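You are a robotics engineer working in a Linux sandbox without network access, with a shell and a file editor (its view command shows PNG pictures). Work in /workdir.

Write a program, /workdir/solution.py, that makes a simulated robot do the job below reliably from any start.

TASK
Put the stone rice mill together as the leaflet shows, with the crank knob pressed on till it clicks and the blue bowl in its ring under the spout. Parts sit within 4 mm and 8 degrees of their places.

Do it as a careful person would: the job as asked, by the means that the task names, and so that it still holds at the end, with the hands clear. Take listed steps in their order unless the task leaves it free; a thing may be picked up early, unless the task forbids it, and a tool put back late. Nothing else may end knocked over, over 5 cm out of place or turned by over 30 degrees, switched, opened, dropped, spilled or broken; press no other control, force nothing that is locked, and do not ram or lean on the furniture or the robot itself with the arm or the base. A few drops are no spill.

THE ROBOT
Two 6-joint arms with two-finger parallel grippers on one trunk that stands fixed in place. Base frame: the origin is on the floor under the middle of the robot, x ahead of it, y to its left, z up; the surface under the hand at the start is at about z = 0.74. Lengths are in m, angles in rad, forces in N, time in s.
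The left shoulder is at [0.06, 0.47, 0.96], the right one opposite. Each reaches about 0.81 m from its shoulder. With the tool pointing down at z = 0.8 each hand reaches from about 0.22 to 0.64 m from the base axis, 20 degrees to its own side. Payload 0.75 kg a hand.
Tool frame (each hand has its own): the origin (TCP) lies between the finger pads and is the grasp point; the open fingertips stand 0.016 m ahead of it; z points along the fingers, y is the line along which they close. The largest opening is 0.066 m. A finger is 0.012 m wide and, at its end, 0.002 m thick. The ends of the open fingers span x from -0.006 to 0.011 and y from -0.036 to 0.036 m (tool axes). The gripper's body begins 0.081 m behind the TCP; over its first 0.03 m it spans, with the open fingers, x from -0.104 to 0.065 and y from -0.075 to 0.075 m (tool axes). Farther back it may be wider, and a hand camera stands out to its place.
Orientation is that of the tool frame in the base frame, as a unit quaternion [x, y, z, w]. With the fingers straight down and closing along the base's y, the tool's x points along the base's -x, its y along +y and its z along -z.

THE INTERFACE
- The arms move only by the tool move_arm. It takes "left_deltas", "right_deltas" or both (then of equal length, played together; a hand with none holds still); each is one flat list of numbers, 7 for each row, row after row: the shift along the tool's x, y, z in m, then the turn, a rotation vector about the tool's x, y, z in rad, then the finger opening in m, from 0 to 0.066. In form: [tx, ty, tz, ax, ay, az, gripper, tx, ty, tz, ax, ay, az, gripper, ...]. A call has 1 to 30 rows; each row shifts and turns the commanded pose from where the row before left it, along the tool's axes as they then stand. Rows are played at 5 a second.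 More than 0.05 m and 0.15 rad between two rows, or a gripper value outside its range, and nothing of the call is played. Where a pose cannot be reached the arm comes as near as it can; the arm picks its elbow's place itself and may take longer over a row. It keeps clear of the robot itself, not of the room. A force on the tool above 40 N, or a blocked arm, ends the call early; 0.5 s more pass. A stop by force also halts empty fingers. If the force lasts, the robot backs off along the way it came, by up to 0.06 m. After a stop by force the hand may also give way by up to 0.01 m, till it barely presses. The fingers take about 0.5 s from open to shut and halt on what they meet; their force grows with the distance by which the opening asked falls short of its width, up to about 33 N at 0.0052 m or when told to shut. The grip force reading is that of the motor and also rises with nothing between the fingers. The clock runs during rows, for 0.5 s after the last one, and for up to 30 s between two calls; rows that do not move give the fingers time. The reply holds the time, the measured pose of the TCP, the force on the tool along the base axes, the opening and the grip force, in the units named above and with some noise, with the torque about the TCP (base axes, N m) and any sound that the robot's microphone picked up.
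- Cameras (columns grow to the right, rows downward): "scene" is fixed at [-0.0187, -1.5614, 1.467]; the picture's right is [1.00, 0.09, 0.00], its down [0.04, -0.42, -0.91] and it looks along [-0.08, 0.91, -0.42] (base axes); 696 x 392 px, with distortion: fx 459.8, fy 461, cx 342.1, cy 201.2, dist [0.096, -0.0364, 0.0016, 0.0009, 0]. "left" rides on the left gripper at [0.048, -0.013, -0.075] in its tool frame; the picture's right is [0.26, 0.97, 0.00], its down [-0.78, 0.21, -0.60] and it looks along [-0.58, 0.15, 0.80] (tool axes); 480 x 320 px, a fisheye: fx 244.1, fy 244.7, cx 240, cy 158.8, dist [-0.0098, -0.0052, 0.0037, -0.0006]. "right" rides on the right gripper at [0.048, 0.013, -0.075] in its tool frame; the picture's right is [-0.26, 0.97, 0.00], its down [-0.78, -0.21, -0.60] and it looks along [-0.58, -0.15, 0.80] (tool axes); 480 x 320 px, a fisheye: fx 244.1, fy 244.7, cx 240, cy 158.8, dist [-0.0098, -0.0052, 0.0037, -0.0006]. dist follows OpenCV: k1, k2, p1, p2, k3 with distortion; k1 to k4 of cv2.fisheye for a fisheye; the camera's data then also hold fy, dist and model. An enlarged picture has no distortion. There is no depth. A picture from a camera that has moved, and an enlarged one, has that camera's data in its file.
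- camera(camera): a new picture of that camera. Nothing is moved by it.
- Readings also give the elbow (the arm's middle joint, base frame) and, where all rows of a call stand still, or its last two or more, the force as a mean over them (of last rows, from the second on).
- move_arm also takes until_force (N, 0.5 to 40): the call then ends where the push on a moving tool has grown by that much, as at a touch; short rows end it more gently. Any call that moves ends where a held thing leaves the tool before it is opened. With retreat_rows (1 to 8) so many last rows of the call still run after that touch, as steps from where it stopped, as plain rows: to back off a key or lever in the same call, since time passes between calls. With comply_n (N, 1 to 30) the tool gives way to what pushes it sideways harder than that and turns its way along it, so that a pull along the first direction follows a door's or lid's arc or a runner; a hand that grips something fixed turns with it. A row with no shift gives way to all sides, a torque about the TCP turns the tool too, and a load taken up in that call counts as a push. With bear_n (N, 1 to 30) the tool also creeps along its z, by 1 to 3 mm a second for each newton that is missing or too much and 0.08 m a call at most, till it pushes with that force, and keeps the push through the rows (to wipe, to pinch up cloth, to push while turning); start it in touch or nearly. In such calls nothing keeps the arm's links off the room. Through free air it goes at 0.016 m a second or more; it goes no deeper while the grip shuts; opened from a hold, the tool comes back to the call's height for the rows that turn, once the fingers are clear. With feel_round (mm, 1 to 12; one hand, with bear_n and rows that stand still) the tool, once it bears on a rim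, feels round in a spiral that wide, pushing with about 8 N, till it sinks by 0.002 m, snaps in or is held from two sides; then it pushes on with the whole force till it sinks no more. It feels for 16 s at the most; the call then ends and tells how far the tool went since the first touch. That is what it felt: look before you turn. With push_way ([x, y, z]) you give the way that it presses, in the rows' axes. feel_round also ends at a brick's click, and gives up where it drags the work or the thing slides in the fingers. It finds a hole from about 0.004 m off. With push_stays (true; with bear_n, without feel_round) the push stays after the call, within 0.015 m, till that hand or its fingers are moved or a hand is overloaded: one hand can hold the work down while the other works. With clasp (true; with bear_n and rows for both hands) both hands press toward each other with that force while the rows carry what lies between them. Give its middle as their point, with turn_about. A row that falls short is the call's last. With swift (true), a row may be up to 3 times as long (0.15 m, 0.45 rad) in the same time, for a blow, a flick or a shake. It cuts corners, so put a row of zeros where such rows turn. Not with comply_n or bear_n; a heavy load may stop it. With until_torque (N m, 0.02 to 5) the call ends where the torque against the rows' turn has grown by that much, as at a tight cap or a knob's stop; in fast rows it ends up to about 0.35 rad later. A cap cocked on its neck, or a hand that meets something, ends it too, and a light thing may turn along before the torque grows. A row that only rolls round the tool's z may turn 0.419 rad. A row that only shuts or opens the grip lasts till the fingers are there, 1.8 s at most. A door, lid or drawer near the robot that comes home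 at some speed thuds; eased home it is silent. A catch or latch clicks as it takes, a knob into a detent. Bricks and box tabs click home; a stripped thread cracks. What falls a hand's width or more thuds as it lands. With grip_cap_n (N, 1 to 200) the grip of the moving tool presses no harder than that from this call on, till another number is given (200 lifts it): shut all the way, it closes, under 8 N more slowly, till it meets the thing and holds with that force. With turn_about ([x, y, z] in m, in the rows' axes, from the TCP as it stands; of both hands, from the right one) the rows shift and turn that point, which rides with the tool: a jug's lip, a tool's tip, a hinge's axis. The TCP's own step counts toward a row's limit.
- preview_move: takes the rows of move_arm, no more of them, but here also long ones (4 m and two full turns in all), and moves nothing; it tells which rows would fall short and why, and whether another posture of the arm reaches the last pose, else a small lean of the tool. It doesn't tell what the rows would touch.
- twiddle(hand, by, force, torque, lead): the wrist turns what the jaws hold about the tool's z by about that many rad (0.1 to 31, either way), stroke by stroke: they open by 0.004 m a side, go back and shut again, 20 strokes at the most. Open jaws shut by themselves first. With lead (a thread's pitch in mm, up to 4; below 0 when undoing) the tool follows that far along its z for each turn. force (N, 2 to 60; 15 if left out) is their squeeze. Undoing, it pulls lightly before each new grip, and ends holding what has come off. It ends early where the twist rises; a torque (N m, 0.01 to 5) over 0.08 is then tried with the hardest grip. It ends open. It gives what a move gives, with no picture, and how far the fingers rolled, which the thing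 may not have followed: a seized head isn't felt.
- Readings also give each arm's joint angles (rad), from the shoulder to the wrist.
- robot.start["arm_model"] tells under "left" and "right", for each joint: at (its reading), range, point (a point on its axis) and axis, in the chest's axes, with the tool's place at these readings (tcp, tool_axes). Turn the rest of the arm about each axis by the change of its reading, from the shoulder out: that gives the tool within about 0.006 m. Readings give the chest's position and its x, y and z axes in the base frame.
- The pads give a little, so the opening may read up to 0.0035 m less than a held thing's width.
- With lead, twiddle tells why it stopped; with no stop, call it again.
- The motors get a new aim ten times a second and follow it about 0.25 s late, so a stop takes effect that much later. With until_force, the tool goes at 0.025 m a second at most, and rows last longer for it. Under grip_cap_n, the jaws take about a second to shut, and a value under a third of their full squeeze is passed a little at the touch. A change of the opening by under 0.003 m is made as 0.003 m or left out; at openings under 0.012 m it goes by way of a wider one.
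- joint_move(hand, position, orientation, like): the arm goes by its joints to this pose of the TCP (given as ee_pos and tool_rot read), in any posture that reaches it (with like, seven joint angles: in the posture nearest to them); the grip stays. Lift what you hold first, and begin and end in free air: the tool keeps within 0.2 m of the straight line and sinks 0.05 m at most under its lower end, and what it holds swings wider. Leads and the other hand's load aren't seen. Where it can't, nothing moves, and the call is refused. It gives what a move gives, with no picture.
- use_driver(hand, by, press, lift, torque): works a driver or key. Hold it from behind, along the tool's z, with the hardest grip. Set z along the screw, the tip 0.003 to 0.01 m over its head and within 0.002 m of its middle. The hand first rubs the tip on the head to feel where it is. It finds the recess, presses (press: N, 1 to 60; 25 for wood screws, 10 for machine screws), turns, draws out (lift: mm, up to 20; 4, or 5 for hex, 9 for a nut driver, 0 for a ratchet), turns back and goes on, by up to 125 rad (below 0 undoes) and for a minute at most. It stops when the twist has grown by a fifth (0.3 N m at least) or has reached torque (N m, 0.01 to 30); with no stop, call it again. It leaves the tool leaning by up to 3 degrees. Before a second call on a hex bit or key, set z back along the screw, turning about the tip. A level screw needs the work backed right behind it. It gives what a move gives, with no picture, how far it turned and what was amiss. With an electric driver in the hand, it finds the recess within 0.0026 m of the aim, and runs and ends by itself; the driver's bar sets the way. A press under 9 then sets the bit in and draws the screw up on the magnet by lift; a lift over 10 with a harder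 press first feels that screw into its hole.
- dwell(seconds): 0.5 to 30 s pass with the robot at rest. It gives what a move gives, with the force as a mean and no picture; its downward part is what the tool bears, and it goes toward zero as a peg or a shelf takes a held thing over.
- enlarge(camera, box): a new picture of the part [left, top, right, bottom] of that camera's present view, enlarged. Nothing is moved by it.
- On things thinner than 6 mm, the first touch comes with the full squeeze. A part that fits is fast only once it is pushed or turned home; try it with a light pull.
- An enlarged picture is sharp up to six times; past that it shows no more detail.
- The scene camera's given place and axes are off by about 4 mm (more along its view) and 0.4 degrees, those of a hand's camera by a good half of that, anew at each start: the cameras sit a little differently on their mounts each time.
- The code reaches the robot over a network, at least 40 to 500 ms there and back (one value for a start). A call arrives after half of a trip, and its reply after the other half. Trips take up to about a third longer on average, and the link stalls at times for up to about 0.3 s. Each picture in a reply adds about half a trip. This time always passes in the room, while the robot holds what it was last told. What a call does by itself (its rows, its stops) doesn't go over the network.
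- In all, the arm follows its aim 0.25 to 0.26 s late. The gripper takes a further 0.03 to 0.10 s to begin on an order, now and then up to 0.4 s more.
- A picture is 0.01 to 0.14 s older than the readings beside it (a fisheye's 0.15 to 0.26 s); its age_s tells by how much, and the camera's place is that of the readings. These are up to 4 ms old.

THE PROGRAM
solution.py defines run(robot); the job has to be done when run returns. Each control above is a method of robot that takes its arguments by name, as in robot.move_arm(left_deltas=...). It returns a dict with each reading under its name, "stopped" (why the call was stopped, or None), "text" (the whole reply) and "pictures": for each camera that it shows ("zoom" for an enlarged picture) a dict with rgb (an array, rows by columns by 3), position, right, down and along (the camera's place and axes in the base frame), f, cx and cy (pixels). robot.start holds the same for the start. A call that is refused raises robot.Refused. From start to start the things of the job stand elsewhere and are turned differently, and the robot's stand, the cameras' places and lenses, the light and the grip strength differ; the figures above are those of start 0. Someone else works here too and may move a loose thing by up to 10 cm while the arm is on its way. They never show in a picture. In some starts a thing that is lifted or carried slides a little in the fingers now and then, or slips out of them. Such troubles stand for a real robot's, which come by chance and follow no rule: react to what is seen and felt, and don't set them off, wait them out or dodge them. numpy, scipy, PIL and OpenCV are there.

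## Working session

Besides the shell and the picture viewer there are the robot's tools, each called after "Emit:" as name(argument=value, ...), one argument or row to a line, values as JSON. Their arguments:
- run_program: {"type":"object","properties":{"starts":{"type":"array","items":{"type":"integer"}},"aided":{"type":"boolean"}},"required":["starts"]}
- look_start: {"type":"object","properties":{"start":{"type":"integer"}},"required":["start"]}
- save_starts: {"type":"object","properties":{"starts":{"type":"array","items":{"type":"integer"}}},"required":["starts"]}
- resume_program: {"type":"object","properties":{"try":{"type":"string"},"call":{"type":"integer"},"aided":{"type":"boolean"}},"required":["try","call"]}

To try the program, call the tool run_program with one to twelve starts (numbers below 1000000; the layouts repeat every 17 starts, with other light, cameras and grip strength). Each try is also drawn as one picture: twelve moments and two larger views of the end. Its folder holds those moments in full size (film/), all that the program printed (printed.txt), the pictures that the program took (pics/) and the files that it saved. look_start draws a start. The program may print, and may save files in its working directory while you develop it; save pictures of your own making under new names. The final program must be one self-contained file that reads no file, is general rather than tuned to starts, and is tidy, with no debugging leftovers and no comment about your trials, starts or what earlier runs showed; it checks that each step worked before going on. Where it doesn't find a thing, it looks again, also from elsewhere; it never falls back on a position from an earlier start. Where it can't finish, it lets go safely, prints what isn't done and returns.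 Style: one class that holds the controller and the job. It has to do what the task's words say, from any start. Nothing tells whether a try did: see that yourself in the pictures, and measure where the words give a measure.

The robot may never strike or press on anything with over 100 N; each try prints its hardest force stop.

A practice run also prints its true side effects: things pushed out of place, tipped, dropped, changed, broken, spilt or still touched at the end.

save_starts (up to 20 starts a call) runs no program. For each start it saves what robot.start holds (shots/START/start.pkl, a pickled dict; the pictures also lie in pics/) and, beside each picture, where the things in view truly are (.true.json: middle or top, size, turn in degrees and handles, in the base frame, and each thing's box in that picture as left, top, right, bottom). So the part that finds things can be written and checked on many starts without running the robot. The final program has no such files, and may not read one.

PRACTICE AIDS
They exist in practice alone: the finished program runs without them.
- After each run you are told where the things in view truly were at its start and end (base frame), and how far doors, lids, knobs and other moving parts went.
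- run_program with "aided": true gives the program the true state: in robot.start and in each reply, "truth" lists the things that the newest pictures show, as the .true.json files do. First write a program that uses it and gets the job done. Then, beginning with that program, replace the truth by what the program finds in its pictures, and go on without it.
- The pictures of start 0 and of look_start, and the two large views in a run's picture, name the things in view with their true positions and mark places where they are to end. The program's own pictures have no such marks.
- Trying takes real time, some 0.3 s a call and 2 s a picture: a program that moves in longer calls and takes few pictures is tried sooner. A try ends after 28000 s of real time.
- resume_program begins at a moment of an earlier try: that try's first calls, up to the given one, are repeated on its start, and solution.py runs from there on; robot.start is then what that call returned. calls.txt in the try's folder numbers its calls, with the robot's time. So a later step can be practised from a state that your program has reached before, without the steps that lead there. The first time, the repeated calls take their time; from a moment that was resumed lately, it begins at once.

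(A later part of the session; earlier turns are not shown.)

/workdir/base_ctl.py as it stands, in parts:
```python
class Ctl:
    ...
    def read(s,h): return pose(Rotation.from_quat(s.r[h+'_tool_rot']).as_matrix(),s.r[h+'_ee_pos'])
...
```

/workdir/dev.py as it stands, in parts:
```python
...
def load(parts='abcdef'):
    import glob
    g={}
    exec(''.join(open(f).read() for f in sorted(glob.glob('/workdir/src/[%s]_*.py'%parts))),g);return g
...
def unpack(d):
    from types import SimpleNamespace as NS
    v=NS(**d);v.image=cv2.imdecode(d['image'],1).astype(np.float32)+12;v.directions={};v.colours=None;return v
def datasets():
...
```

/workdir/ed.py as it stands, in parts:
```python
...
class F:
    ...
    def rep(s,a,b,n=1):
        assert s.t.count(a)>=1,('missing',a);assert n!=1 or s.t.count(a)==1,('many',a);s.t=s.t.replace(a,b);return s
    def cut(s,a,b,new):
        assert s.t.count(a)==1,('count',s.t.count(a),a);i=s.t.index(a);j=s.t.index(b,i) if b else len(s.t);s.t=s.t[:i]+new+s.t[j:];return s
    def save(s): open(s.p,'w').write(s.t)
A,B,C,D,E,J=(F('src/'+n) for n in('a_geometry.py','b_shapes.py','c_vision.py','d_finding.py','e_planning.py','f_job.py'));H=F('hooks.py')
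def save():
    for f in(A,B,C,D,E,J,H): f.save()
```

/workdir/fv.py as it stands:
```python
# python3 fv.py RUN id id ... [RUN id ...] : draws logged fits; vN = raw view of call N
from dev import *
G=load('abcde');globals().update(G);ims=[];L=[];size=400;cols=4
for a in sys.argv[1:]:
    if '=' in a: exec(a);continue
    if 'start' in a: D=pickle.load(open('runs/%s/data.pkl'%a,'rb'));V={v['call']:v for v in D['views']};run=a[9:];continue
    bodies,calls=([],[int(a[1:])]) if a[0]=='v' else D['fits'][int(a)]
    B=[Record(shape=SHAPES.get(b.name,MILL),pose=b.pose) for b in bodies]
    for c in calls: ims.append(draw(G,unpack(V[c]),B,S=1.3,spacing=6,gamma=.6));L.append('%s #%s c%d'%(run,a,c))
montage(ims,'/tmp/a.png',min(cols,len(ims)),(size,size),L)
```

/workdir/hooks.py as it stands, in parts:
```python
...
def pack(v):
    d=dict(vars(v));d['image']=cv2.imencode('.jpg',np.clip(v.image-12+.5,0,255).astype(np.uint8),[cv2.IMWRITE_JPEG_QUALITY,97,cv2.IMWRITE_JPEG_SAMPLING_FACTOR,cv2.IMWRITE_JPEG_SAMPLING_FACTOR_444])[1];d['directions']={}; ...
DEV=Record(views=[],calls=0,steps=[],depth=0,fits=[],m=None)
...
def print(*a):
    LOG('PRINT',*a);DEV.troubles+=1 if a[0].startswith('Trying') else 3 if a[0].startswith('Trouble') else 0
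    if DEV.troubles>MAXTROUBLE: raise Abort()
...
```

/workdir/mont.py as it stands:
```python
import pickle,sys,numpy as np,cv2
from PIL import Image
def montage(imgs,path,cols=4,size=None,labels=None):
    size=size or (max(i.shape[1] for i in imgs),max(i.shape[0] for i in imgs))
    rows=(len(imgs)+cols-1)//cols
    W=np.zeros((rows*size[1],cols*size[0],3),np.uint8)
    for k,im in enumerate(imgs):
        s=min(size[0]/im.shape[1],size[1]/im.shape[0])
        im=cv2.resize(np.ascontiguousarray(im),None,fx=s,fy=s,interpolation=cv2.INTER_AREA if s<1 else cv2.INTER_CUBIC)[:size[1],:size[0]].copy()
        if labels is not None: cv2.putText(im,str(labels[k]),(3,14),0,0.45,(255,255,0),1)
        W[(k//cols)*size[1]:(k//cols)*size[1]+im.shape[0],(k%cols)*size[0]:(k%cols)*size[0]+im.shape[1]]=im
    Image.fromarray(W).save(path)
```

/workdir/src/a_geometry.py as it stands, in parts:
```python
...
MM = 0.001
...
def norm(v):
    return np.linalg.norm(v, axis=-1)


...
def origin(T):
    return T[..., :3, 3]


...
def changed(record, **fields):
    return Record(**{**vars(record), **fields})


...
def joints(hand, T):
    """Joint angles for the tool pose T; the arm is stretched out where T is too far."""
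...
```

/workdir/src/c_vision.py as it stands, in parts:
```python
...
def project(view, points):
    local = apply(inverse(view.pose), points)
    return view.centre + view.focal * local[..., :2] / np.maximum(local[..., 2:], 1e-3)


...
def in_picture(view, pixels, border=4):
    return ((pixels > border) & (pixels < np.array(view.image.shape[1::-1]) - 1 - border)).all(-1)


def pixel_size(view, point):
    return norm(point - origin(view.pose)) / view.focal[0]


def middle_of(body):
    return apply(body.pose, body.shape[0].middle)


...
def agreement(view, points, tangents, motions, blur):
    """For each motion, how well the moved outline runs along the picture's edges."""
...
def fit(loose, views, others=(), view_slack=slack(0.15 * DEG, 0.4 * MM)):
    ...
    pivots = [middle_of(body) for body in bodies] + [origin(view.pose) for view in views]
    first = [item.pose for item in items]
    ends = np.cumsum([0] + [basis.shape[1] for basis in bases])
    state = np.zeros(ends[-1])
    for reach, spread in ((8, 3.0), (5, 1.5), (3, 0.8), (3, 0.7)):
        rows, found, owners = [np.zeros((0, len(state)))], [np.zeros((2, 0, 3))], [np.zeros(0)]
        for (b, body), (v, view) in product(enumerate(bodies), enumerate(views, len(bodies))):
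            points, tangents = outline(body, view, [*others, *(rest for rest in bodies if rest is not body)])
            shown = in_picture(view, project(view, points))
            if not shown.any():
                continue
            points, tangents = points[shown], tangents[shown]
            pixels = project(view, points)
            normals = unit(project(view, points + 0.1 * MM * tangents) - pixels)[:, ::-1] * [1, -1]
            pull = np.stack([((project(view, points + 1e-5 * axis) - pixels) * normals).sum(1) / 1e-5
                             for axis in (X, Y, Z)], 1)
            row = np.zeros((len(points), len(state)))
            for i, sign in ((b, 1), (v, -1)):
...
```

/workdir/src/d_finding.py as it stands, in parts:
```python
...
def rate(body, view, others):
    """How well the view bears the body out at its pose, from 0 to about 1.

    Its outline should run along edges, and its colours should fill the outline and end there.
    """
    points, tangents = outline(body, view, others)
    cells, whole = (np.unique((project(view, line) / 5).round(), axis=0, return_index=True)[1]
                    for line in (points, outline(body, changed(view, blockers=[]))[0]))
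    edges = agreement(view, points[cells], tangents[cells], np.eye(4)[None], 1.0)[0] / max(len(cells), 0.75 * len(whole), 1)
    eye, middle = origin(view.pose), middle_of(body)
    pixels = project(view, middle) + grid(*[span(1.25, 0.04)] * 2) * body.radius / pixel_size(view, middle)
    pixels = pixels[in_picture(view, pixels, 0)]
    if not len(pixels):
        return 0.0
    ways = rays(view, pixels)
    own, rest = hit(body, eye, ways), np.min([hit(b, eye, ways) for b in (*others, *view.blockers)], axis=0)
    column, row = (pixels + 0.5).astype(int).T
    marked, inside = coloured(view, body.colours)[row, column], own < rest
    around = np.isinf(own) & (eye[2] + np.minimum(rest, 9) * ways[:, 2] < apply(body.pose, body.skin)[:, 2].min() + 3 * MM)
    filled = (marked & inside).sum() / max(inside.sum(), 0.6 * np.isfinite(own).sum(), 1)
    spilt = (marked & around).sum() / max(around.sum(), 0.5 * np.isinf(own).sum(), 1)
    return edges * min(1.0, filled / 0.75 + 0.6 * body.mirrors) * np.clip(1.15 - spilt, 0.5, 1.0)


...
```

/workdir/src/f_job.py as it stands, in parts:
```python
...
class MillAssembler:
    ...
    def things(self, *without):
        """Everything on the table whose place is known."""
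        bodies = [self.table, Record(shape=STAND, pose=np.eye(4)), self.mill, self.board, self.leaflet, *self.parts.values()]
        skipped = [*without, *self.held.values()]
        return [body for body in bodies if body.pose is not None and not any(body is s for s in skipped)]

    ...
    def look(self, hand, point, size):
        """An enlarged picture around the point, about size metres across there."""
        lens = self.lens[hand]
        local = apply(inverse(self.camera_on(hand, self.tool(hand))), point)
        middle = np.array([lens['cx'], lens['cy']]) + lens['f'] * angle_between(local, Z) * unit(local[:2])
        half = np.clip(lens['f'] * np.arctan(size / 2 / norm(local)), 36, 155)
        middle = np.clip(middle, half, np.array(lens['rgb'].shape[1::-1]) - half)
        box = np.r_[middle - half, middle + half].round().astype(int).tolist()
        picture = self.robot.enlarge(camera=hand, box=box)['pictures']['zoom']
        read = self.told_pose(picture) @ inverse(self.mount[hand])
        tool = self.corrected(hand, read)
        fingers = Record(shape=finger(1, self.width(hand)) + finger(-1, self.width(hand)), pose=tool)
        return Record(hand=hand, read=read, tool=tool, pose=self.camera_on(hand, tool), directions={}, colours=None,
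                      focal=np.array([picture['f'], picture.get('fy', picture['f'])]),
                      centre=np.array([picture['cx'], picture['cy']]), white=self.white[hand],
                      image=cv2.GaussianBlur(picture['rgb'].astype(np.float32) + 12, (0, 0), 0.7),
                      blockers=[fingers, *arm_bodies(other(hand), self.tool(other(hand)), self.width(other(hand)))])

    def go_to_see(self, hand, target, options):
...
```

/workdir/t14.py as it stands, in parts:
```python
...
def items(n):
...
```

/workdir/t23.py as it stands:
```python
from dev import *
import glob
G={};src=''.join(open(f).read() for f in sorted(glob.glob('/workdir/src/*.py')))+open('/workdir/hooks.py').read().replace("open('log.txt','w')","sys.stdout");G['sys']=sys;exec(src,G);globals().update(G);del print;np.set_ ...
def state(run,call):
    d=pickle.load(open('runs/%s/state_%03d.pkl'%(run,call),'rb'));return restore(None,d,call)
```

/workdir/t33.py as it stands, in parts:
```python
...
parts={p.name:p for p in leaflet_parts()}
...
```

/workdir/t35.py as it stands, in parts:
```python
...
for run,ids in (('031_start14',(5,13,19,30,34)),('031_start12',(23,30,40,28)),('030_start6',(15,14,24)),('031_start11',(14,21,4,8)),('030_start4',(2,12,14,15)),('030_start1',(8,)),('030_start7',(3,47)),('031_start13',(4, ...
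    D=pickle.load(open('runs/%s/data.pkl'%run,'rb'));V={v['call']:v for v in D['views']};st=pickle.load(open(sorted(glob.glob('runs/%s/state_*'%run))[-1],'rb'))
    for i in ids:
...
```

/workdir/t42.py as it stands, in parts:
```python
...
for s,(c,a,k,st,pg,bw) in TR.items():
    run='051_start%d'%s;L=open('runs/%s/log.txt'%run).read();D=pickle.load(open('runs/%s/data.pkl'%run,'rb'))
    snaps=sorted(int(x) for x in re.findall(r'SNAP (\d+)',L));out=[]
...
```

```bash
cd /workdir && grep -v -E 'review#|^    s[0-9]' runs/054_start250/log.txt | sed -n '/PLAN bush/,$p' | cut -c1-190 | grep -v identify | head -120
```

```text
PLAN bush right cost 2.8 25 seat t=257 cpu 0.0
  refresh#21 bush 1.00 [ 396.1 -114.5  761.3] t0 y90 cpu 2.8
  SEEK bush [ 0.4  -0.11  0.76]
  fingers 155 66.0 -> 65.5  0N
  scan 155 right [ 0.4  -0.11  0.75]
surveyed 157 cpu 0 
   bush 1.00 [ 396.9 -182.9  760.7] t0 y0
SNAP 157 
PLAN bush right cost 3.0 25 seat t=281 cpu 0.3
  refresh#27 bush 1.00 [ 397.7 -182.5  761.1] t0 y-60 cpu 0.4
  approached c178 [0.1 0.9 0.7]
  fingers 179 0.0 -> 24.4  33N
    rose 34 of 30
 insert 180 25 [ 0.7   0.81  0.94  0.05  0.95 -0.11]
  STOP stopped in row 4 (right hand): the held thing left the tool; the commanded pose is now the measured one
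  RAISE play the right arm was stopped: stopped in row 4 (right hand): the held thing left the tool; the commanded pose is now the measured one
PRINT Trouble: the right arm was stopped: stopped in row 4 (right hand): the held thing left the tool; the commanded pose is now the measured one.
  fingers 182 45.7 -> 45.2  0N
    rose 37 of 25
  fingers 186 66.0 -> 66.0  0N
SNAP 186 
  SEEK bush [ 0.4  -0.19  0.88]
  scan 187 right [ 0.4  -0.19  0.75]
surveyed 189 cpu 0 
   bush 1.00 [ 380.8 -189.   761.3] t0 y0
PLAN bush right cost 2.9 25 seat t=320 cpu 0.0
  refresh#31 bush 1.00 [ 382.6 -188.6  761.2] t0 y-90 cpu 0.4
  approached c208 [1.  1.2 1. ]
  fingers 209 0.0 -> 24.4  33N
  STOP stopped in row 6 (right hand): the held thing left the tool; the commanded pose is now the measured one
  RAISE play the right arm was stopped: stopped in row 6 (right hand): the held thing left the tool; the commanded pose is now the measured one
PRINT Trouble: the right arm was stopped: stopped in row 6 (right hand): the held thing left the tool; the commanded pose is now the measured one.
  fingers 211 45.7 -> 45.2  0N
    rose 38 of 26
  fingers 215 66.0 -> 66.0  0N
SNAP 215 
  SEEK bush [ 0.38 -0.19  0.8 ]
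  scan 216 right [ 0.38 -0.19  0.75]
surveyed 218 cpu 0 
   bush 1.00 [ 382.2 -190.7  761.1] t0 y0
PLAN bush right cost 2.9 25 seat t=362 cpu 0.0
  refresh#35 bush 1.00 [ 383.5 -190.5  761.4] t0 y-90 cpu 0.4
  approached c235 [ 0.9  2.7 -0.4]
  fingers 236 0.0 -> 24.6  33N
    rose 33 of 30
 insert 237 25 [ 0.7   0.81  0.94  0.05  0.95 -0.11]
  carried c238 [5.3 2.3 7.5] [ 0.7   0.78  0.83  0.04  1.11 -0.09]
  watch 2 0.24
  load#36 c242 bush 0.78 slid [0.7 0.4 0.3] [-0.4  0.   0.2] tilt 1.6 | tgt 0.82/118 [ 0.3  0.4 -0.3] rel [-5.6 -3.3 27.2] cpu 0.3
  approached c246 [0.7 0.5 0.9]
  load#37 c249 bush 0.77 slid [ 0.  -0.2 -0. ] [ 0.1 -0.  -0.1] tilt 0.5 | tgt 0.85/112 [-0.1  0.4 -0.1] rel [-0.6 -0.9 12.9] cpu 0.3
  approached c256 [-0.2  0.3 -0.5]
    press
  pressed c260 to 15.3
  wiggle 2.0
    press
  pressed c266 to 4.7
  wiggle 2.0
    press
  pressed c270 to 0.3
  load#38 c273 bush 0.86 slid [ 0.1  0.3 -0.3] [ 0.4  0.7 -0.2] tilt 0.5 | tgt 0.86/51 [ 0.2 -0.   0.8] rel [  0.4   0.4 -22.7] cpu 0.3
  fingers 274 49.7 -> 49.7  0N
    rose 22 of 24
  confirm#39 bush 0.89/186 0.86 [ 0.4  0.8 -1.3] True
SNAP 277 
  fingers 282 66.0 -> 65.7  0N
PLAN stone left cost 5.4 20 [0.37 0.02 0.75] t=456 cpu 6.2
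  refresh#43 stone 1.00 [566.5 220.1 770.8] t0 y-34 cpu 0.8
  approached c298 [ 1.6 -0.3 -0.5]
  fingers 299 0.0 -> 25.7  32N
    rose 7 of 0
 set_down 300 20
  carried c304 [ -0.8   2.1 -18.1] [-0.85  0.76  1.08 -0.37  1.31  1.69]
  watch 2 0.25
  load#44 c307 stone 0.72 slid [ 0.  -0.3  0.2] [-0.1  0.2 -0.1] tilt 1.0 cpu 0.6
  approached c317 [-0.8 -0.5  0.2]
    press
  pressed c321 to 0.7
  fingers 323 50.0 -> 49.8  0N
    rose 33 of 29
SNAP 324 
  fingers 327 66.0 -> 65.8  0N
PLAN stone right cost 3.2 25 seat t=545 cpu 4.7
  refresh#48 stone 1.00 [367.5  21.  770.5] t0 y-140 cpu 0.9
  approached c346 [1.3 0.4 0.9]
  fingers 347 0.0 -> 25.7  33N
    rose 8 of 0
 insert 348 25 [ 0.71  0.79  0.87 -0.01  1.05  0.02]
  STOP stopped in row 13 (right hand): the held thing left the tool; the commanded pose is now the measured one
  RAISE play the right arm was stopped: stopped in row 13 (right hand): the held thing left the tool; the commanded pose is now the measured one
PRINT Trouble: the right arm was stopped: stopped in row 13 (right hand): the held thing left the tool; the commanded pose is now the measured one.
ht arm was stopped: stopped in row 13 (right hand): the held thing left the tool; the commanded pose is now the measured one

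During handling of the above exception, another exception occurred:

Traceback (most recent call last):
  File "solution.py", line 2043, in run
    try: m.run()
         ~~~~~^^
  File "solution.py", line 1905, in run
    while steps and self.persist(steps[0][1]):
                    ~~~~~~~~~~~~^^^^^^^^^^^^^
  File "solution.py", line 1887, in persist
    print(f'Trouble: {trouble}.')
    ~~~~~^^^^^^^^^^^^^^^^^^^^^^^^
  File "solution.py", line 2021, in print
    if DEV.troubles>MAXTROUBLE: raise Abort()
                                ^^^^^^^^^^^^^
<run_path>.Abort

SNAP 350 end
```

```bash
cd /workdir && for d in runs/04[2-7]_* runs/05[14]_*; do [ -f $d/log.txt ] || continue; s=${d#*start}; echo -n "$d L$((s%17)) "; sed -n '/PLAN bowl.*seat/,$p' $d/log.txt | awk '/ insert /&&!a{a=1; printf "%s %s %s %s | ", $3,$4,$5,$6} /load#.*bowl/&&!b{b=1; sub(/.*slid/,""); sub(/\|.*/,""); printf "%s",$0} END{print ""}'; done | sort -k2,2 -V | awk '{$1=$1};1' | cut -c6-120
```

```text
042_start136 L0 12 [ 0.38 0.66 | [ 2.3 -1.7 -0.9] [ 0.2 -0.8 -0.1] tilt 0.3
045_start170 L0 13 [ 0.39 0.62 | [ 0.8 -0.8 0.6] [ 0.4 0.1 -0. ] tilt 1.1
047_start204 L0 13 [ 0.39 0.62 | [ 4.2 -1.2 -0.7] [ 0.5 -0.9 -0.1] tilt 0.8
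051_start221 L0 13 [ 0.39 0.61 | [ 2.8 -1.5 -0.8] [ 0.4 -0.6 -0.1] tilt 0.6
044_start154 L1 13 [ 0.38 0.6 | [-0.4 -1.9 0.5] [ 0.5 0. -0. ] tilt 1.2
046_start188 L1 13 [ 0.38 0.6 | [-0.5 -2. 0.4] [0.1 0.4 0. ] tilt 1.4
042_start138 L2 16 [0.88 0.87 1.07 | [ 1.5 -1.5 0. ] [ 0.9 -0.7 -0.2] tilt 1.6
044_start155 L2 16 [0.88 0.87 1.07 | [ 1.2 -1.5 0.5] [ 1. -0.6 -0.2] tilt 1.6
045_start172 L2 16 [0.88 0.87 1.08 | [ 1.9 -1.5 0.3] [ 0.9 -1.2 -0.2] tilt 1.3
046_start189 L2 16 [0.88 0.87 1.08 | [ 2. -1.7 -0.2] [ 0.7 -0.3 -0.2] tilt 1.6
047_start206 L2 16 [0.88 0.87 1.08 | [ 3.3 -2.8 12. ] [ 2.5 -5. -0.4] tilt 5.0
051_start223 L2 16 [0.88 0.87 1.07 | [ 1.1 -1.6 0.7] [ 0.9 -0.4 -0.2] tilt 1.7
042_start139 L3 12 [0.36 0.8 1.2 | [-0.1 -2.2 -0.6] [ 1.2 -0.6 -0. ] tilt 1.6
045_start173 L3 12 [0.36 0.8 1.21 | [ 1.5 -1.5 -1.2] [ 1.3 -1.2 -0. ] tilt 1.7
046_start190 L3 12 [0.36 0.8 1.2 | [ 0.2 -1.3 -0.7] [ 1.5 -0.5 -0. ] tilt 1.8
051_start224 L3 12 [0.36 0.8 1.2 | [ 0.8 -1.7 -0.2] [ 0.6 0. -0. ] tilt 1.3
054_start241 L3
044_start157 L4 16 [ 0.88 0.86 | [ 2.8 0.2 -0.4] [-0.5 -1.1 0.1] tilt 1.2
045_start174 L4 16 [ 0.88 0.86 | [ 3.1 1.7 10.4] [-1.2 -1.3 0.2] tilt 1.8
046_start191 L4 16 [ 0.88 0.86 | [ 2.6 1.4 -0.8] [-1. -1.1 0.2] tilt 1.4
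051_start225 L4 16 [ 0.88 0.86 | [1.7 2. 8.9] [-1.6 -3.2 0.3] tilt 2.7
054_start242 L4 16 [ 0.88 0.86 | [ 2.3 1. -0.8] [-0.4 -0.8 0.1] tilt 1.0
042_start141 L5 13 [0.47 0.84 1.12 | [-2.5 -1.5 -0.1] [ 0.6 -0.3 -0. ] tilt 1.2
044_start158 L5 13 [0.47 0.84 1.12 | [ 1. -1. 1.2] [-0. -0.7 -0. ] tilt 0.4
045_start158 L5 13 [0.47 0.84 1.13 | [ 1.5 -0.7 1.5] [-0.1 -0.8 -0. ] tilt 0.6
045_start175 L5 13 [0.47 0.83 1.13 | [-0.1 -1. 1.2] [-0.1 0.3 0. ] tilt 1.6
047_start209 L5 13 [0.47 0.84 1.12 | [ 2.3 -1.3 0.5] [ 0.1 -0.9 -0.1] tilt 0.4
054_start243 L5 13 [0.47 0.84 1.12 | [-1.4 -1.1 0.4] [ 0.2 -0.3 -0. ] tilt 0.9
042_start142 L6 16 [0.63 0.89 1.04 | [-0.6 -3.3 0.4] [ 0.7 -0.6 -0.1] tilt 1.2
045_start176 L6 19 [0.61 0.9 1.04 | [-0.4 -2.2 -0.2] [-1.3 1.6 0.5] tilt 2.8
046_start193 L6 16 [ 0.8 0.9 | [-1.5 1.1 -0.2] [ 0.1 0.5 -0. ] tilt 1.8
051_start227 L6 16 [0.63 0.89 1.03 | [ 1.2 -3.5 -0.6] [ 0.7 -1. -0.2] tilt 1.3
054_start244 L6 16 [0.63 0.9 1.02 | [ 0. -3.1 2.5] [ 0.4 -1.8 -0.1] tilt 1.2
044_start160 L7 16 [ 0.57 0.89 | [-0.8 -1.8 -0.8] [ 0.8 0.1 -0.1] tilt 2.0
046_start194 L7 16 [ 0.57 0.89 | [-1.3 -1.7 0.4] [ 0.2 -0.1 -0. ] tilt 1.4
047_start211 L7 16 [ 0.57 0.89 | [ 0.5 -2. 2.6] [ 0.8 -1.3 -0.2] tilt 1.6
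051_start228 L7 16 [ 0.57 0.89 | [-0.8 -2. -0.1] [ 0.8 -0.4 -0.2] tilt 2.0
042_start144 L8 12 [ 0.24 0.75 | [-0.1 -2.4 0.2] [0.5 0.3 0. ] tilt 1.3
045_start178 L8 12 [ 0.23 0.75 | [-0.3 -1.7 0.4] [0.3 0.1 0. ] tilt 1.3
047_start212 L8 12 [ 0.24 0.76 | [ 3.8 -1.4 0.7] [-0. -0.3 -0.1] tilt 0.6
042_start145 L9 37 [-0.35 1.12 0.68 | [0.3 0.8 0.2] [ 0.4 -1.5 -0.2] tilt 0.7
044_start162 L9 37 [-0.35 1.13 0.67 | [ 0.3 1.2 -2.1] [ 0.5 -2.1 -0.2] tilt 1.1
046_start196 L9 37 [-0.35 1.14 0.65 | [ 0.7 1.6 -1.8] [ 0.8 -2.5 -0.4] tilt 1.4
051_start230 L9 37 [-0.35 1.13 0.66 | [-0. 0.1 -0.7] [ 1.6 -2.9 -0.9] tilt 2.3
054_start247 L9 37 [-0.35 1.13 0.67 | [-1.7 0.6 3.2] [ 1. -5.2 -0.4] tilt 4.0
042_start146 L10
043_start146 L10
044_start163 L10 12 [ 0.37 0.68 | [-2.3 -1.9 3.1] [ 0.7 -1.2 0. ] tilt 0.8
045_start180 L10 12 [ 0.37 0.68 | [-1.4 -2. 0.4] [0.8 0.7 0. ] tilt 1.7
047_start214 L10 12 [ 0.36 0.67 | [-0.8 -2. 0.3] [0.6 0.9 0. ] tilt 2.1
051_start231 L10 12 [ 0.37 0.68 | [-0.9 -1.6 -0.2] [0.5 0.9 0. ] tilt 2.0
054_start248 L10 12 [ 0.37 0.68 | [-1.1 -1.9 4.6] [ 1.1 1.5 -0.1] tilt 2.7
044_start164 L11 12 [ 0.18 0.55 | [ 1.1 -0.5 -0.2] [ 0.9 0.1 -0. ] tilt 1.6
045_start164 L11 12 [ 0.18 0.55 | [ 0.5 -0.5 -0.4] [0.9 0.3 0. ] tilt 1.7
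046_start198 L11
047_start198 L11 12 [ 0.18 0.55 | [ 3.3 -0.2 -0.3] [ 0.9 -0.3 0. ] tilt 1.4
047_start215 L11 12 [ 0.18 0.55 | [ 2.3 -1. -0.2] [ 0.2 -0.5 -0. ] tilt 0.5
051_start232 L11 12 [ 0.18 0.55 | [ 2.3 -1. -0.4] [ 1. -1. -0.] tilt 1.2
054_start249 L11
042_start148 L12 12 [ 0.32 0.83 | [ 0. -2. -0.7] [ 1.7 -0.3 0. ] tilt 1.9
045_start182 L12 12 [ 0.32 0.83 | [-0.6 -2.2 -0.8] [ 1.4 -0.2 -0. ] tilt 1.8
047_start216 L12 12 [ 0.32 0.83 | [-1.9 -2.2 7.4] [ 1.5 -1.8 0.1] tilt 1.9
054_start250 L12
042_start149 L13 16 [0.51 0.89 1.04 | [-3.5 -3.3 -0.5] [ 1.3 0.2 -0.2] tilt 2.1
044_start166 L13 16 [0.51 0.88 1.05 | [-2.2 -1.3 -1.2] [ 0. -0.2 0. ] tilt 1.0
046_start200 L13 16 [0.51 0.89 1.03 | [-2.9 -2.3 -1.3] [ 0.9 0.2 -0.1] tilt 1.8
047_start217 L13
051_start234 L13 16 [0.51 0.89 1.03 | [-2.4 -1.3 -1.1] [ 0.1 -0.4 0. ] tilt 0.8
054_start251 L13 16 [0.51 0.89 1.04 | [-2.7 -2.2 -1.4] [ 0.7 0.1 -0. ] tilt 1.8
044_start167 L14 16 [0.54 0.89 1.03 | [ 2.1 -2.1 -0.2] [ 1.3 -1.3 -0.3] tilt 2.4
046_start201 L14 16 [0.54 0.88 1.05 | [ 2.9 -1.8 -0.6] [ 0.9 -0.8 -0.2] tilt 1.8
047_start218 L14 16 [0.54 0.89 1.04 | [ 0.4 -2.4 -0.2] [ 1.1 -1.6 -0.3] tilt 2.3
051_start235 L14 16 [0.54 0.89 1.03 | [ 2.7 -2.1 -0.3] [ 1. -1.5 -0.3] tilt 1.9
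054_start252 L14 16 [0.54 0.89 1.03 | [ 1.8 -1.9 7. ] [ 1.1 -4.1 -0.1] tilt 3.6
042_start151 L15 12 [-0.84 0.86 1.09 | [-0.7 -1.4 0.6] [1. 0.2 0. ] tilt 1.9
044_start168 L15 12 [-0.84 0.86 1.08 | [-1.5 -2.7 -0.4] [1. 0.3 0. ] tilt 2.0
045_start185 L15 12 [-0.84 0.86 1.09 | [-1.6 -1.6 -0.2] [1.1 1. 0. ] tilt 2.3
046_start202 L15 12 [-0.84 0.86 1.08 | [-2.1 -2.4 5. ] [ 1.2 -0.3 0.1] tilt 1.7
054_start253 L15 12 [-0.84 0.85 1.1 | [-2.6 -2.5 -0.3] [0.9 0.4 0.1] tilt 1.9
042_start152 L16 13 [ 0.38 0.84 | [-1.4 -2.7 -0.3] [ 0.9 0.3 -0.1] tilt 2.1
044_start169 L16 13 [ 0.38 0.84 | [-1.4 -2.5 0. ] [ 1.3 -0.1 -0.1] tilt 1.6
046_start203 L16 13 [ 0.38 0.84 | [ 1.2 -3.2 10.5] [ 1.1 2. -0.1] tilt 3.4
047_start220 L16 13 [ 0.39 0.85 | [-1. -2.4 -0.1] [ 1.2 -0. -0.1] tilt 1.8
051_start237 L16 13 [ 0.39 0.85 | [-0.9 -1.4 0.9] [0.3 0.6 0. ] tilt 1.9
054_start254 L16 13 [ 0.38 0.85 | [-0.9 -1.1 0.2] [ 0.4 0.9 -0. ] tilt 2.0
```

```bash
cd /workdir && export OMP_NUM_THREADS=1 && cat > t59.py <<'E'
from dev import *
import glob
G=load('ab');globals().update(G)
for f in sorted(glob.glob('runs/04[2-7]_*/data.pkl')+glob.glob('runs/05[14]_*/data.pkl')):
    D=pickle.load(open(f,'rb'));out=[];by={}
    for s in D['steps']:
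        by.setdefault((s['held'],s['hand']),[]).append((joints(s['hand'],s['tool'])[2],norm(np.array(s['force'])),s['call']))
    for k,v in by.items():
        v=np.array(v)
        if v[:,0].min()<0.68 or v[:,1].max()>34: out.append('%s/%s q%.2f F%.0f c%d'%(k[0],k[1][0],v[:,0].min(),v[:,1].max(),v[v[:,0].argmin(),2]))
    if out: print(f[5:-9],'L%d'%(int(f.split('start')[1].split('/')[0])%17),' | '.join(out))
E
python3 t59.py | sort -k2,2 -V
```

```text
042_start136 L0 None/l q0.60 F31 c363
045_start170 L0 None/l q0.56 F29 c322
047_start204 L0 None/l q0.66 F26 c312 | stone/l q0.74 F36 c239
042_start138 L2 None/l q0.64 F21 c677 | stone/l q0.65 F31 c345
044_start155 L2 peg/r q0.59 F21 c95
045_start172 L2 peg/r q0.41 F32 c97 | None/l q0.64 F23 c441 | stone/l q0.67 F30 c325
046_start189 L2 peg/r q0.45 F23 c93 | stone/l q0.65 F26 c295
047_start206 L2 peg/r q0.35 F22 c111 | None/l q0.68 F24 c634 | stone/l q0.69 F34 c306
051_start223 L2 stone/l q0.68 F33 c395
042_start139 L3 pin/l q0.68 F27 c522
045_start173 L3 None/r q0.76 F35 c387
046_start191 L4 hopper/r q0.66 F25 c786
054_start242 L4 stone/l q0.71 F36 c332
054_start243 L5 stone/l q0.89 F35 c298
045_start176 L6 stone/l q0.71 F35 c335
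046_start193 L6 stone/l q0.64 F29 c336
051_start227 L6 stone/l q0.63 F36 c362
054_start244 L6 stone/l q0.73 F35 c280
044_start160 L7 stone/l q0.63 F23 c317
046_start194 L7 None/l q0.64 F28 c407 | stone/l q0.64 F31 c319
047_start211 L7 stone/l q0.63 F27 c316
051_start228 L7 stone/l q0.62 F26 c327
042_start144 L8 stone/r q0.69 F36 c278
047_start212 L8 stone/r q0.65 F30 c303
042_start145 L9 peg/r q0.52 F26 c109 | bowl/l q0.60 F29 c790
044_start162 L9 peg/r q0.58 F23 c106 | bowl/l q0.50 F28 c701
046_start196 L9 peg/r q0.55 F17 c107 | bowl/l q0.46 F28 c714
051_start230 L9 bowl/l q0.47 F28 c844
054_start247 L9 bowl/l q0.39 F36 c709
042_start146 L10 stone/l q0.48 F36 c230
044_start163 L10 None/r q0.59 F28 c303 | stone/l q0.59 F35 c228
045_start180 L10 stone/l q0.59 F30 c226
047_start214 L10 None/r q0.65 F29 c305 | stone/l q0.52 F37 c229
051_start231 L10 stone/l q0.57 F33 c251
054_start248 L10 stone/l q0.60 F31 c226
045_start164 L11 stone/r q0.72 F37 c343
054_start249 L11 knob/l q0.67 F29 c685
042_start148 L12 grip/l q0.68 F26 c593
045_start182 L12 grip/l q0.66 F27 c642
042_start149 L13 None/r q1.13 F37 c685 | stone/l q0.66 F25 c270
044_start166 L13 None/l q0.50 F32 c312 | stone/l q0.65 F35 c234
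046_start200 L13 stone/l q0.68 F21 c380
047_start217 L13 stone/l q0.48 F15 c327
051_start234 L13 None/l q0.54 F30 c446 | stone/l q0.64 F34 c365 | hopper/r q0.67 F17 c752
054_start251 L13 stone/l q0.64 F35 c285
044_start167 L14 stone/l q0.81 F34 c325
046_start201 L14 peg/r q0.60 F25 c102 | hopper/r q0.65 F29 c705
047_start218 L14 hopper/r q0.62 F33 c675
051_start235 L14 stone/l q0.77 F35 c348 | hopper/r q0.58 F26 c698
054_start252 L14 hopper/r q0.63 F29 c773
```

```bash
cd /workdir && for r in 045_start172 046_start189 047_start206 042_start145 044_start162 046_start196 046_start201; do echo == $r; sed -n '/PLAN peg/,/PLAN bush/p' runs/$r/log.txt | grep -E 'PLAN|insert|load#|PRINT|confirm' | cut -c1-150 | head -5; done; echo; echo big swivels; grep -H 'load#' runs/04[2-7]_*/log.txt runs/05[14]_*/log.txt | sed 's/\[/ /g; s/\]/ /g' | awk '{a=$12<0?-$12:$12; if (a>7) print $1,$3,$4,$5,$7,$8,$9,"|",$10,$11,$12}' | head -5; grep -H 'load#' runs/04[2-7]_*/log.txt runs/05[14]_*/log.txt | sed 's/\[/ /g; s/\]/ /g' | awk '{a=$11<0?-$11:$11; if (a>7) print $1,$3,$4,$5,$7,$8,$9,"|",$10,$11,$12}' | cut -c6-100
```

```text
== 045_start172
PLAN peg right cost 7.2 33^ seat t=138 cpu 2.2
 insert 90 55 [ 0.82  1.11  0.6  -0.05  0.48  0.06]
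  load#11 c95 peg 0.86 slid [-0.6  0.3  0.2] [-0.3 -0.5  0.4] tilt 1.1 | tgt 0.81/777 [-0.7 -0.3 -0. ] rel [-3.1 -1.8 26.9] cpu 0.6
  load#12 c102 peg 0.85 slid [ 0.1  0.1 -0.1] [-0.  -0.1  0. ] tilt 1.3 | tgt 0.82/826 [-0.9 -0.3  0.2] rel [-0.  -2.7  2.3] cpu 0.6
  load#13 c128 peg 0.85 slid [ 0.4 -0.  -0.4] [-0.1  0.8  0.2] tilt 0.6 | tgt 0.73/690 [-0.2 -0.5 -0.3] rel [ -0.2   0.1 -23.4] cpu 0.6
== 046_start189
PLAN peg right cost 7.0 34^ seat t=140 cpu 1.9
 insert 87 55 [ 0.83  1.1   0.61 -0.05  0.47  0.06]
  load#10 c92 peg 0.86 slid [ 0.4 -0.2  0.9] [-0.1 -0.6  0.1] tilt 0.7 | tgt 0.83/782 [-0.1 -0.2 -0.1] rel [-2.4 -0.9 25.4] cpu 0.5
  load#11 c101 peg 0.87 slid [0.1 0.  0. ] [ 0.1 -0.1 -0.1] tilt 0.2 | tgt 0.82/824 [-0.1 -0.3 -0.2] rel [-1.2  0.8 13.6] cpu 0.5
  load#12 c123 peg 0.83 slid [-0.3 -0.2  0.4] [ 0.3 -0.8 -0.4] tilt 1.2 | tgt 0.73/787 [ 0.  -0.2 -0.4] rel [  0.5  -0.1 -23.8] cpu 0.5
== 047_start206
PLAN peg right cost 7.0 33^ seat t=162 cpu 1.8
 insert 96 55 [ 0.83  1.1   0.61 -0.05  0.47  0.06]
  load#17 c101 peg 0.88 slid [-0.3 -0.3  3.5] [ 0.3 -4.9 -0.3] tilt 3.7 | tgt 0.84/773 [-0.2 -0.  -0.2] rel [ 2.3 -1.6 23.4] cpu 0.4
  load#18 c109 peg 0.91 slid [-0.  -0.  -0.2] [ 0.  0. -0.] tilt 2.1 | tgt 0.84/815 [-0.4  0.1 -0.4] rel [-0.2 -0.8 10.5] cpu 0.4
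  load#19 c131 peg 0.90 slid [ 0.5 -0.1 -0.6] [-0.1  0.8  0.1] tilt 1.5 | tgt 0.77/741 [-0.3  0.2 -0.4] rel [  0.2   0.4 -23.9] cpu 0.4
== 042_start145
PLAN peg right cost 6.5 35^ seat t=154 cpu 1.5
 insert 103 55 [ 0.93  1.07  0.67  0.15  0.45 -0.18]
  load#24 c108 peg 0.82 slid [0.5 0.2 0.7] [-0.3 -1.1  0.4] tilt 0.6 | tgt 0.79/880 [-0.3 -0.4  0.1] rel [-1.3 -0.8 23.9] cpu 0.4
  load#25 c119 peg 0.84 slid [ 0.1 -0.   0.1] [-0.1 -0.1  0.1] tilt 0.5 | tgt 0.80/897 [-0.3 -0.7  0.1] rel [-0.9  0.6 14.2] cpu 0.5
  load#26 c142 peg 0.82 slid [ 0.6  0.1 -0.7] [-0.   0.8  0.1] tilt 0.3 | tgt 0.71/802 [-0.4 -1.  -0. ] rel [  0.1  -0.2 -24.1] cpu 0.4
== 044_start162
PLAN peg right cost 6.4 35^ seat t=146 cpu 1.8
 insert 100 55 [ 0.93  1.06  0.68  0.15  0.44 -0.18]
  load#22 c105 peg 0.87 slid [ 1.  -0.   0.9] [-0.  -0.   0.1] tilt 1.5 | tgt 0.80/878 [-0.4 -0.6  0.5] rel [-1.4 -2.7 23.9] cpu 0.5
  load#23 c111 peg 0.88 slid [-0.2  0.1  0.1] [-0.1 -0.1  0.2] tilt 0.7 | tgt 0.80/892 [-0.5 -1.1  0.6] rel [-0.8 -1.  12.8] cpu 0.5
  load#24 c137 peg 0.89 slid [ 0.7 -0.2 -1. ] [ 0.  1. -0.] tilt 0.7 | tgt 0.74/846 [-0.3 -0.9  0.3] rel [  0.2  -0.  -24.1] cpu 0.6
== 046_start196
PLAN peg right cost 6.4 35^ seat t=142 cpu 1.7
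 insert 101 55 [ 0.93  1.06  0.68  0.15  0.44 -0.19]
  load#23 c106 peg 0.84 slid [ 0.3 -0.5  1.1] [ 0.3 -1.1 -0.4] tilt 0.5 | tgt 0.79/878 [-0.3 -0.6  0.3] rel [-3.  -1.3 23.7] cpu 0.5
  load#24 c116 peg 0.87 slid [ 0.   0.1 -0.2] [-0.2 -0.1  0.2] tilt 0.5 | tgt 0.80/890 [-0.5 -0.7  0.3] rel [ 1.1 -0.4 13.2] cpu 0.5
  load#25 c143 peg 0.84 slid [ 1.5  0.1 -2.2] [-0.2  3.1  0.3] tilt 2.1 | tgt 0.72/817 [-0.2 -0.4  0.1] rel [ -0.3  -0.2 -24.1] cpu 0.5
== 046_start201
PLAN peg right cost 5.7 50 seat t=140 cpu 2.5
 insert 95 50 [ 0.78  1.03  0.7   0.01  0.54 -0.01]
  load#10 c100 peg 0.88 slid [ 0.1 -0.5 -0.8] [ 0.6  0.  -0.7] tilt 1.8 | tgt 0.80/832 [-0.6  0.1  0.4] rel [-1.4 -5.8 26.2] cpu 0.5
  load#11 c106 peg 0.88 slid [0.2 0.2 0. ] [-0.1 -0.1  0.1] tilt 0.7 | tgt 0.81/844 [-0.4  0.1  0.4] rel [-1.  -1.9 11.4] cpu 0.5
  load#12 c133 peg 0.79 slid [ 0.2  0.1 -0.4] [-0.1  0.3  0.2] tilt 0.1 | tgt 0.73/666 [-0.3  0.2  0.1] rel [  0.1   0.4 -24.1] cpu 0.5

big swivels
046_start191/log.txt: c730 hopper 0.53 7.4 -0.6 31. | 0. -25.8 1.
054_start247/log.txt: c711 bowl 0.74 -5.3 2.4 6.7 | -3.9 -8.8 1.8
```

```bash
cd /workdir && export OMP_NUM_THREADS=1 && grep -E 'hopper' runs/054_start241/log.txt | grep -E 'identify|review' | sed 's/\[ */[/' | awk '{x=substr($4,2); if (x>575 && x<597 && $5<-330 && $5>-355) print}' | cut -c1-100; python3 fv.py size=330 cols=4 054_start241 $(grep -E 'hopper' runs/054_start241/log.txt | grep -E 'identify' | sed 's/\[ */[/' | awk '{x=substr($4,2); if (x>575 && x<597 && $5<-330 && $5>-355) print substr($1,10)}' | head -8)
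```

```text
    identify#40 hopper 0.06 [586.7 -341.7  785.1] t0 y0 cpu 0.8
    identify#55 hopper 0.05 [584.5 -342.7  784.7] t0 y0 cpu 2.0
    identify#150 hopper 0.13 [592.9 -343.8  773.6] t0 y0 cpu 4.8
    identify#186 hopper 0.04 [585.1 -341.6  785. ] t0 y0 cpu 3.8
    identify#218 hopper 0.07 [586.7 -341.6  785.1] t0 y0 cpu 0.8
    identify#226 hopper 0.02 [582.4 -347.8  796.2] t0 y0 cpu 2.1
    identify#233 hopper 0.04 [584.6 -342.1  785.2] t0 y0 cpu 1.8
    identify#235 hopper 0.07 [585.  -342.6  784.7] t0 y0 cpu 1.8
    identify#296 hopper 0.12 [592.6 -343.9  773.8] t0 y0 cpu 7.1
    identify#333 hopper 0.04 [585.1 -341.8  785. ] t0 y0 cpu 4.3
    identify#367 hopper 0.05 [586.9 -341.2  785.1] t0 y0 cpu 0.8
    identify#373 hopper 0.04 [586.9 -341.2  785.1] t0 y0 cpu 0.8
    identify#381 hopper 0.07 [584.9 -342.6  784.8] t0 y0 cpu 1.5
    identify#384 hopper 0.05 [584.5 -342.3  785.1] t0 y0 cpu 1.8
    identify#482 hopper 0.05 [585.2 -341.7  784.9] t0 y0 cpu 4.5
    identify#516 hopper 0.06 [587.  -341.2  785.1] t0 y0 cpu 0.9
    identify#528 hopper 0.07 [584.7 -342.3  784.7] t0 y0 cpu 1.5
    identify#533 hopper 0.06 [584.4 -342.1  785.1] t0 y0 cpu 1.9
    identify#592 hopper 0.05 [587.  -341.1  785.1] t0 y0 cpu 1.0
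    identify#599 hopper 0.02 [587.  -341.2  785. ] t0 y0 cpu 1.0
    identify#604 hopper 0.05 [584.9 -342.3  784.7] t0 y0 cpu 1.6
    identify#608 hopper 0.04 [584.5 -342.2  785. ] t0 y0 cpu 2.2
    identify#689 hopper 0.04 [586.8 -341.1  785.1] t0 y0 cpu 0.9
    identify#696 hopper 0.02 [587.  -341.   785.1] t0 y0 cpu 1.4
    identify#697 hopper 0.04 [587.  -341.   785.1] t0 y0 cpu 1.0
    identify#704 hopper 0.11 [588.9 -345.4  774.6] t0 y0 cpu 3.9
    identify#706 hopper 0.06 [584.9 -342.5  784.7] t0 y0 cpu 1.8
    identify#758 hopper 0.03 [585.4 -340.8  784.9] t0 y0 cpu 2.0
```

View /tmp/a.png

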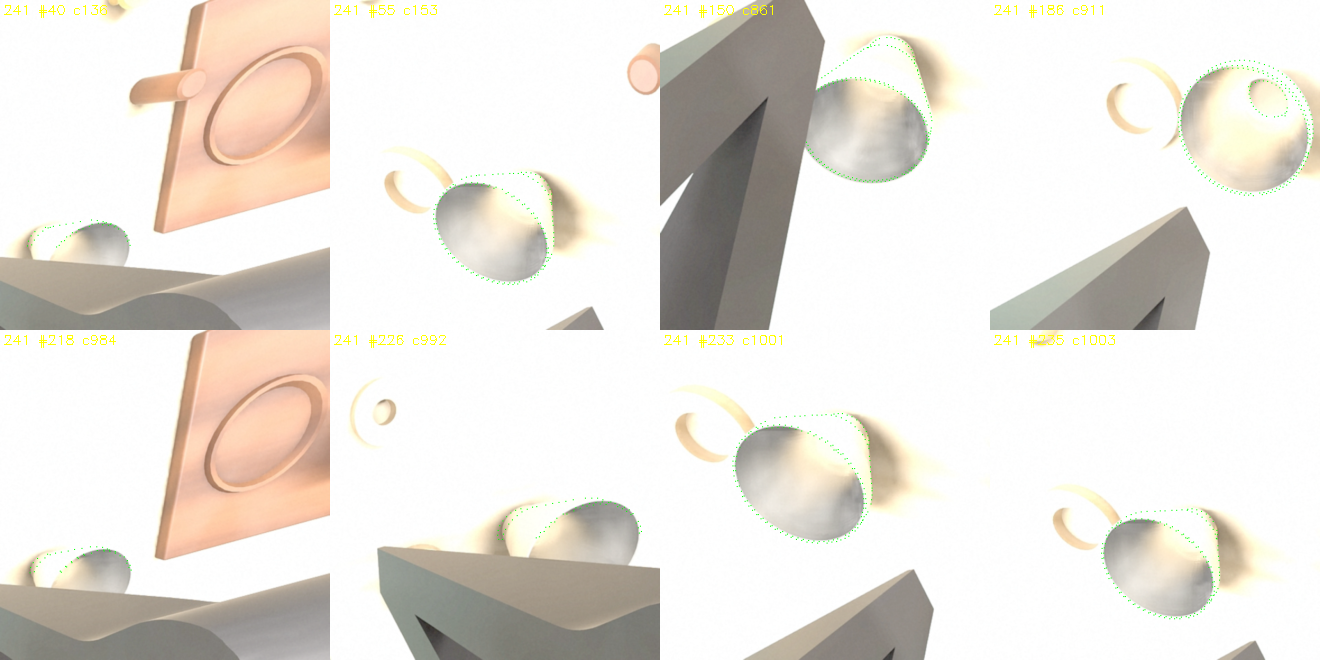

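```bash
cd /workdir && export OMP_NUM_THREADS=1 && cp -r src src_c12a && cat > t60.py <<'E'
from dev import *
import glob
for f in sorted(glob.glob('runs/04[4-7]_*/data.pkl')+glob.glob('runs/05[14]_*/data.pkl')):
    D=pickle.load(open(f,'rb'));o={'left':[],'right':[]}
    for v in D['views'][::4]:
        im=cv2.imdecode(v['image'],cv2.IMREAD_REDUCED_COLOR_4);o[v['hand']].append((im.min(2)>243).mean())
    a=[(np.mean(x),np.max(x)) for x in o.values()]
    if max(a[0][1],a[1][1])>.05: print(f[5:-9],np.round(a,2).ravel())
D=pickle.load(open('runs/054_start241/data.pkl','rb'));v=unpack([v for v in D['views'] if v['call']==153][0])
print(np.percentile(v.image[:150,:300].reshape(-1,3)-12,[1,10,50,90],axis=0))
E
python3 t60.py; cat ed.py
```

```text
045_start176 [0.   0.   0.   0.06]
051_start223 [0.01 0.05 0.01 0.06]
054_start241 [0.   0.01 0.59 0.93]
[[252. 252. 252.]
 [253. 253. 253.]
 [254. 255. 254.]
 [255. 255. 255.]]
# helper for editing src files
class F:
    def __init__(s,p): s.p='/workdir/'+p;s.t=open(s.p).read()
    def rep(s,a,b,n=1):
        assert s.t.count(a)>=1,('missing',a);assert n!=1 or s.t.count(a)==1,('many',a);s.t=s.t.replace(a,b);return s
    def cut(s,a,b,new):
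        assert s.t.count(a)==1,('count',s.t.count(a),a);i=s.t.index(a);j=s.t.index(b,i) if b else len(s.t);s.t=s.t[:i]+new+s.t[j:];return s
    def save(s): open(s.p,'w').write(s.t)
A,B,C,D,E,J=(F('src/'+n) for n in('a_geometry.py','b_shapes.py','c_vision.py','d_finding.py','e_planning.py','f_job.py'));H=F('hooks.py')
def save():
    for f in(A,B,C,D,E,J,H): f.save()
```

```bash
cd /workdir && export OMP_NUM_THREADS=1 && cat > e1.py <<'E'
from ed import *
C.rep('''def pixel_size(view, point):''','''def legible(view, pixels):
    """Whether the pixels lie in the picture, and not in a patch that too much light has made plain white."""
    shown = in_picture(view, pixels)
    column, row = np.where(shown[:, None], pixels + 0.5, 0).astype(int).T
    return shown & ~view.glare[row, column]


def pixel_size(view, point):''')
C.rep('''            shown = in_picture(view, project(view, points))
            if not shown.any():''','''            shown = legible(view, project(view, points))
            if not shown.any():''')
D.cut('''    edges = agreement(view, points[cells]''','''    eye, middle = origin(view.pose), middle_of(body)
    pixels = project(view, middle) + grid''','''    cell_pixels = project(view, points[cells])
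    washed_out = (in_picture(view, cell_pixels) & ~legible(view, cell_pixels)).sum()
    expected = max(len(cells), 0.75 * len(whole), 1) - min(washed_out, 0.5 * len(cells))
    edges = agreement(view, points[cells], tangents[cells], np.eye(4)[None], 1.0)[0] / expected
''')
D.rep('''    pixels = pixels[in_picture(view, pixels, 0)]
''','''    pixels = pixels[legible(view, pixels)]
''')
J.rep('''                      image=cv2.GaussianBlur(picture['rgb'].astype(np.float32) + 12, (0, 0), 0.7),
''','''                      image=cv2.GaussianBlur(picture['rgb'].astype(np.float32) + 12, (0, 0), 0.7),
                      glare=cv2.erode(picture['rgb'].min(2), np.ones((5, 5))) > 235,
''')
H.rep("d['directions']={};d['colours']=None;return d","d['directions']={};d['colours']=None;d['glare']=None;return d")
save()
d=F('dev.py');d.rep("v.directions={};v.colours=None;return v","v.directions={};v.colours=None;v.glare=cv2.erode(v.image.min(2)-12,np.ones((5,5)))>237;return v");d.save()
E
python3 e1.py && cat > t61.py <<'E'
from t23 import *
import glob,re
run=sys.argv[1];name=sys.argv[2];D=pickle.load(open('runs/%s/data.pkl'%run,'rb'));V={v['call']:v for v in D['views']}
snaps=sorted(int(f.split('_')[-1][:-4]) for f in glob.glob('runs/%s/state_*'%run));done=set();rows=[]
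old={int(a):float(b) for a,b in re.findall(r'identify#(\d+) \w+ ([\d.]+)',open('runs/%s/log.txt'%run).read())}
for i,(bs,calls) in enumerate(D['fits']):
    if i not in old or bs[0].name!=name or i>int(sys.argv[3]): continue
    v=unpack(V[calls[0]])
    if v.glare.mean()<.05: continue
    m=state(run,max(s for s in snaps if s<=calls[0]));p=m.parts[name];b=changed(p,pose=bs[0].pose)
    oth=m.things(p);G['_settle'](b,[v],oth,3*MM)
    rows.append((b.score,old[i],i,(middle_of(b)*1e3).round(),round(b.match,2),b.seen))
for r in sorted(rows,key=lambda r:-r[0])[:45]: print('%.2f'%r[0],*r[1:])
E
time python3 t61.py 054_start241 hopper 400
```

```text
0.62 0.03 163 [ 745. -535.  762.] 0.89 110
0.61 0.0 193 [ 517. -292.  774.] 0.9 32
0.59 0.01 256 [ 514. -292.  774.] 0.91 62
0.59 0.04 310 [ 746. -539.  762.] 0.87 111
0.56 0.03 301 [ 423. -147.  787.] 0.86 121
0.55 0.03 305 [ 424. -117.  785.] 0.91 123
0.54 0.0 341 [ 515. -292.  774.] 0.87 21
0.53 0.0 325 [ 764. -329.  761.] 0.91 83
0.50 0.03 263 [ 421. -191.  785.] 0.84 132
0.50 0.04 159 [ 425. -117.  785.] 0.83 126
0.50 0.04 154 [ 425. -115.  785.] 0.87 59
0.48 0.03 177 [ 597. -343.  775.] 0.79 92
0.47 0.02 324 [ 598. -343.  774.] 0.8 86
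0.46 0.0 178 [ 832. -330.  762.] 0.89 57
0.45 0.04 162 [ 422. -192.  784.] 0.85 42
0.45 0.01 173 [ 517. -287.  774.] 0.9 91
0.44 0.02 145 [ 421. -215.  785.] 0.87 89
0.41 0.03 267 [ 420. -212.  784.] 0.86 71
0.37 0.04 333 [ 585. -342.  785.] 0.74 177
0.36 0.04 360 [ 521. -692.  761.] 0.84 119
0.36 0.0 343 [ 631. -126.  885.] 0.9 132
0.35 0.07 276 [283. -75. 762.] 0.83 59
0.33 0.03 215 [ 245. -762.  762.] 0.81 89
0.33 0.07 362 [ 336. -186.  773.] 0.79 47
0.32 0.02 292 [ 421. -214.  785.] 0.81 45
0.32 0.05 384 [ 585. -342.  785.] 0.66 165
0.32 0.0 219 [ 654. -681.  762.] 0.83 28
0.31 0.07 381 [ 585. -343.  784.] 0.68 150
0.31 0.12 296 [ 593. -344.  774.] 0.68 190
0.31 0.02 320 [ 541. -288.  774.] 0.87 48
0.30 0.0 300 [ 621. -209.  785.] 0.88 34
0.30 0.03 319 [ 725. -328.  762.] 0.85 60
0.30 0.01 312 [ 756. -548.  761.] 0.77 53
0.30 0.05 55 [ 584. -343.  784.] 0.67 141
0.29 0.0 196 [ 600. -135.  885.] 0.88 66
0.29 0.07 235 [ 585. -343.  784.] 0.67 147
0.29 0.0 224 [ 669. -680.  763.] 0.82 37
0.28 0.01 308 [ 620. -207.  784.] 0.89 32
0.27 0.04 186 [ 585. -342.  785.] 0.68 185
0.27 0.01 278 [282. -70. 774.] 0.89 90
0.27 0.04 233 [ 585. -342.  785.] 0.62 162
0.25 0.04 57 [666. -40. 874.] 0.82 78
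0.25 0.02 268 [644.  12. 885.] 0.74 79
0.25 0.0 153 [ 620. -207.  785.] 0.82 34
0.25 0.13 150 [ 593. -344.  774.] 0.64 183
real	1m4.801s
user	1m1.325s
sys	0m2.759s
```

```bash
cd /workdir && export OMP_NUM_THREADS=1 && cat > t62.py <<'E'
from dev import *
D=pickle.load(open('runs/054_start241/data.pkl','rb'));V=D['views'];ims=[];L=[]
for h in('left','right'):
    W=[v for v in V if v['hand']==h and v['focal'][0]<600]
    for v in W[::max(1,len(W)//5)][:5]:
        ims.append(np.clip(unpack(v).image-12,0,255).astype(np.uint8));L.append('%s c%d'%(h,v['call']))
montage(ims,'/tmp/a.png',5,(270,270),L)
E
python3 t62.py
```

```text
(no output)
```

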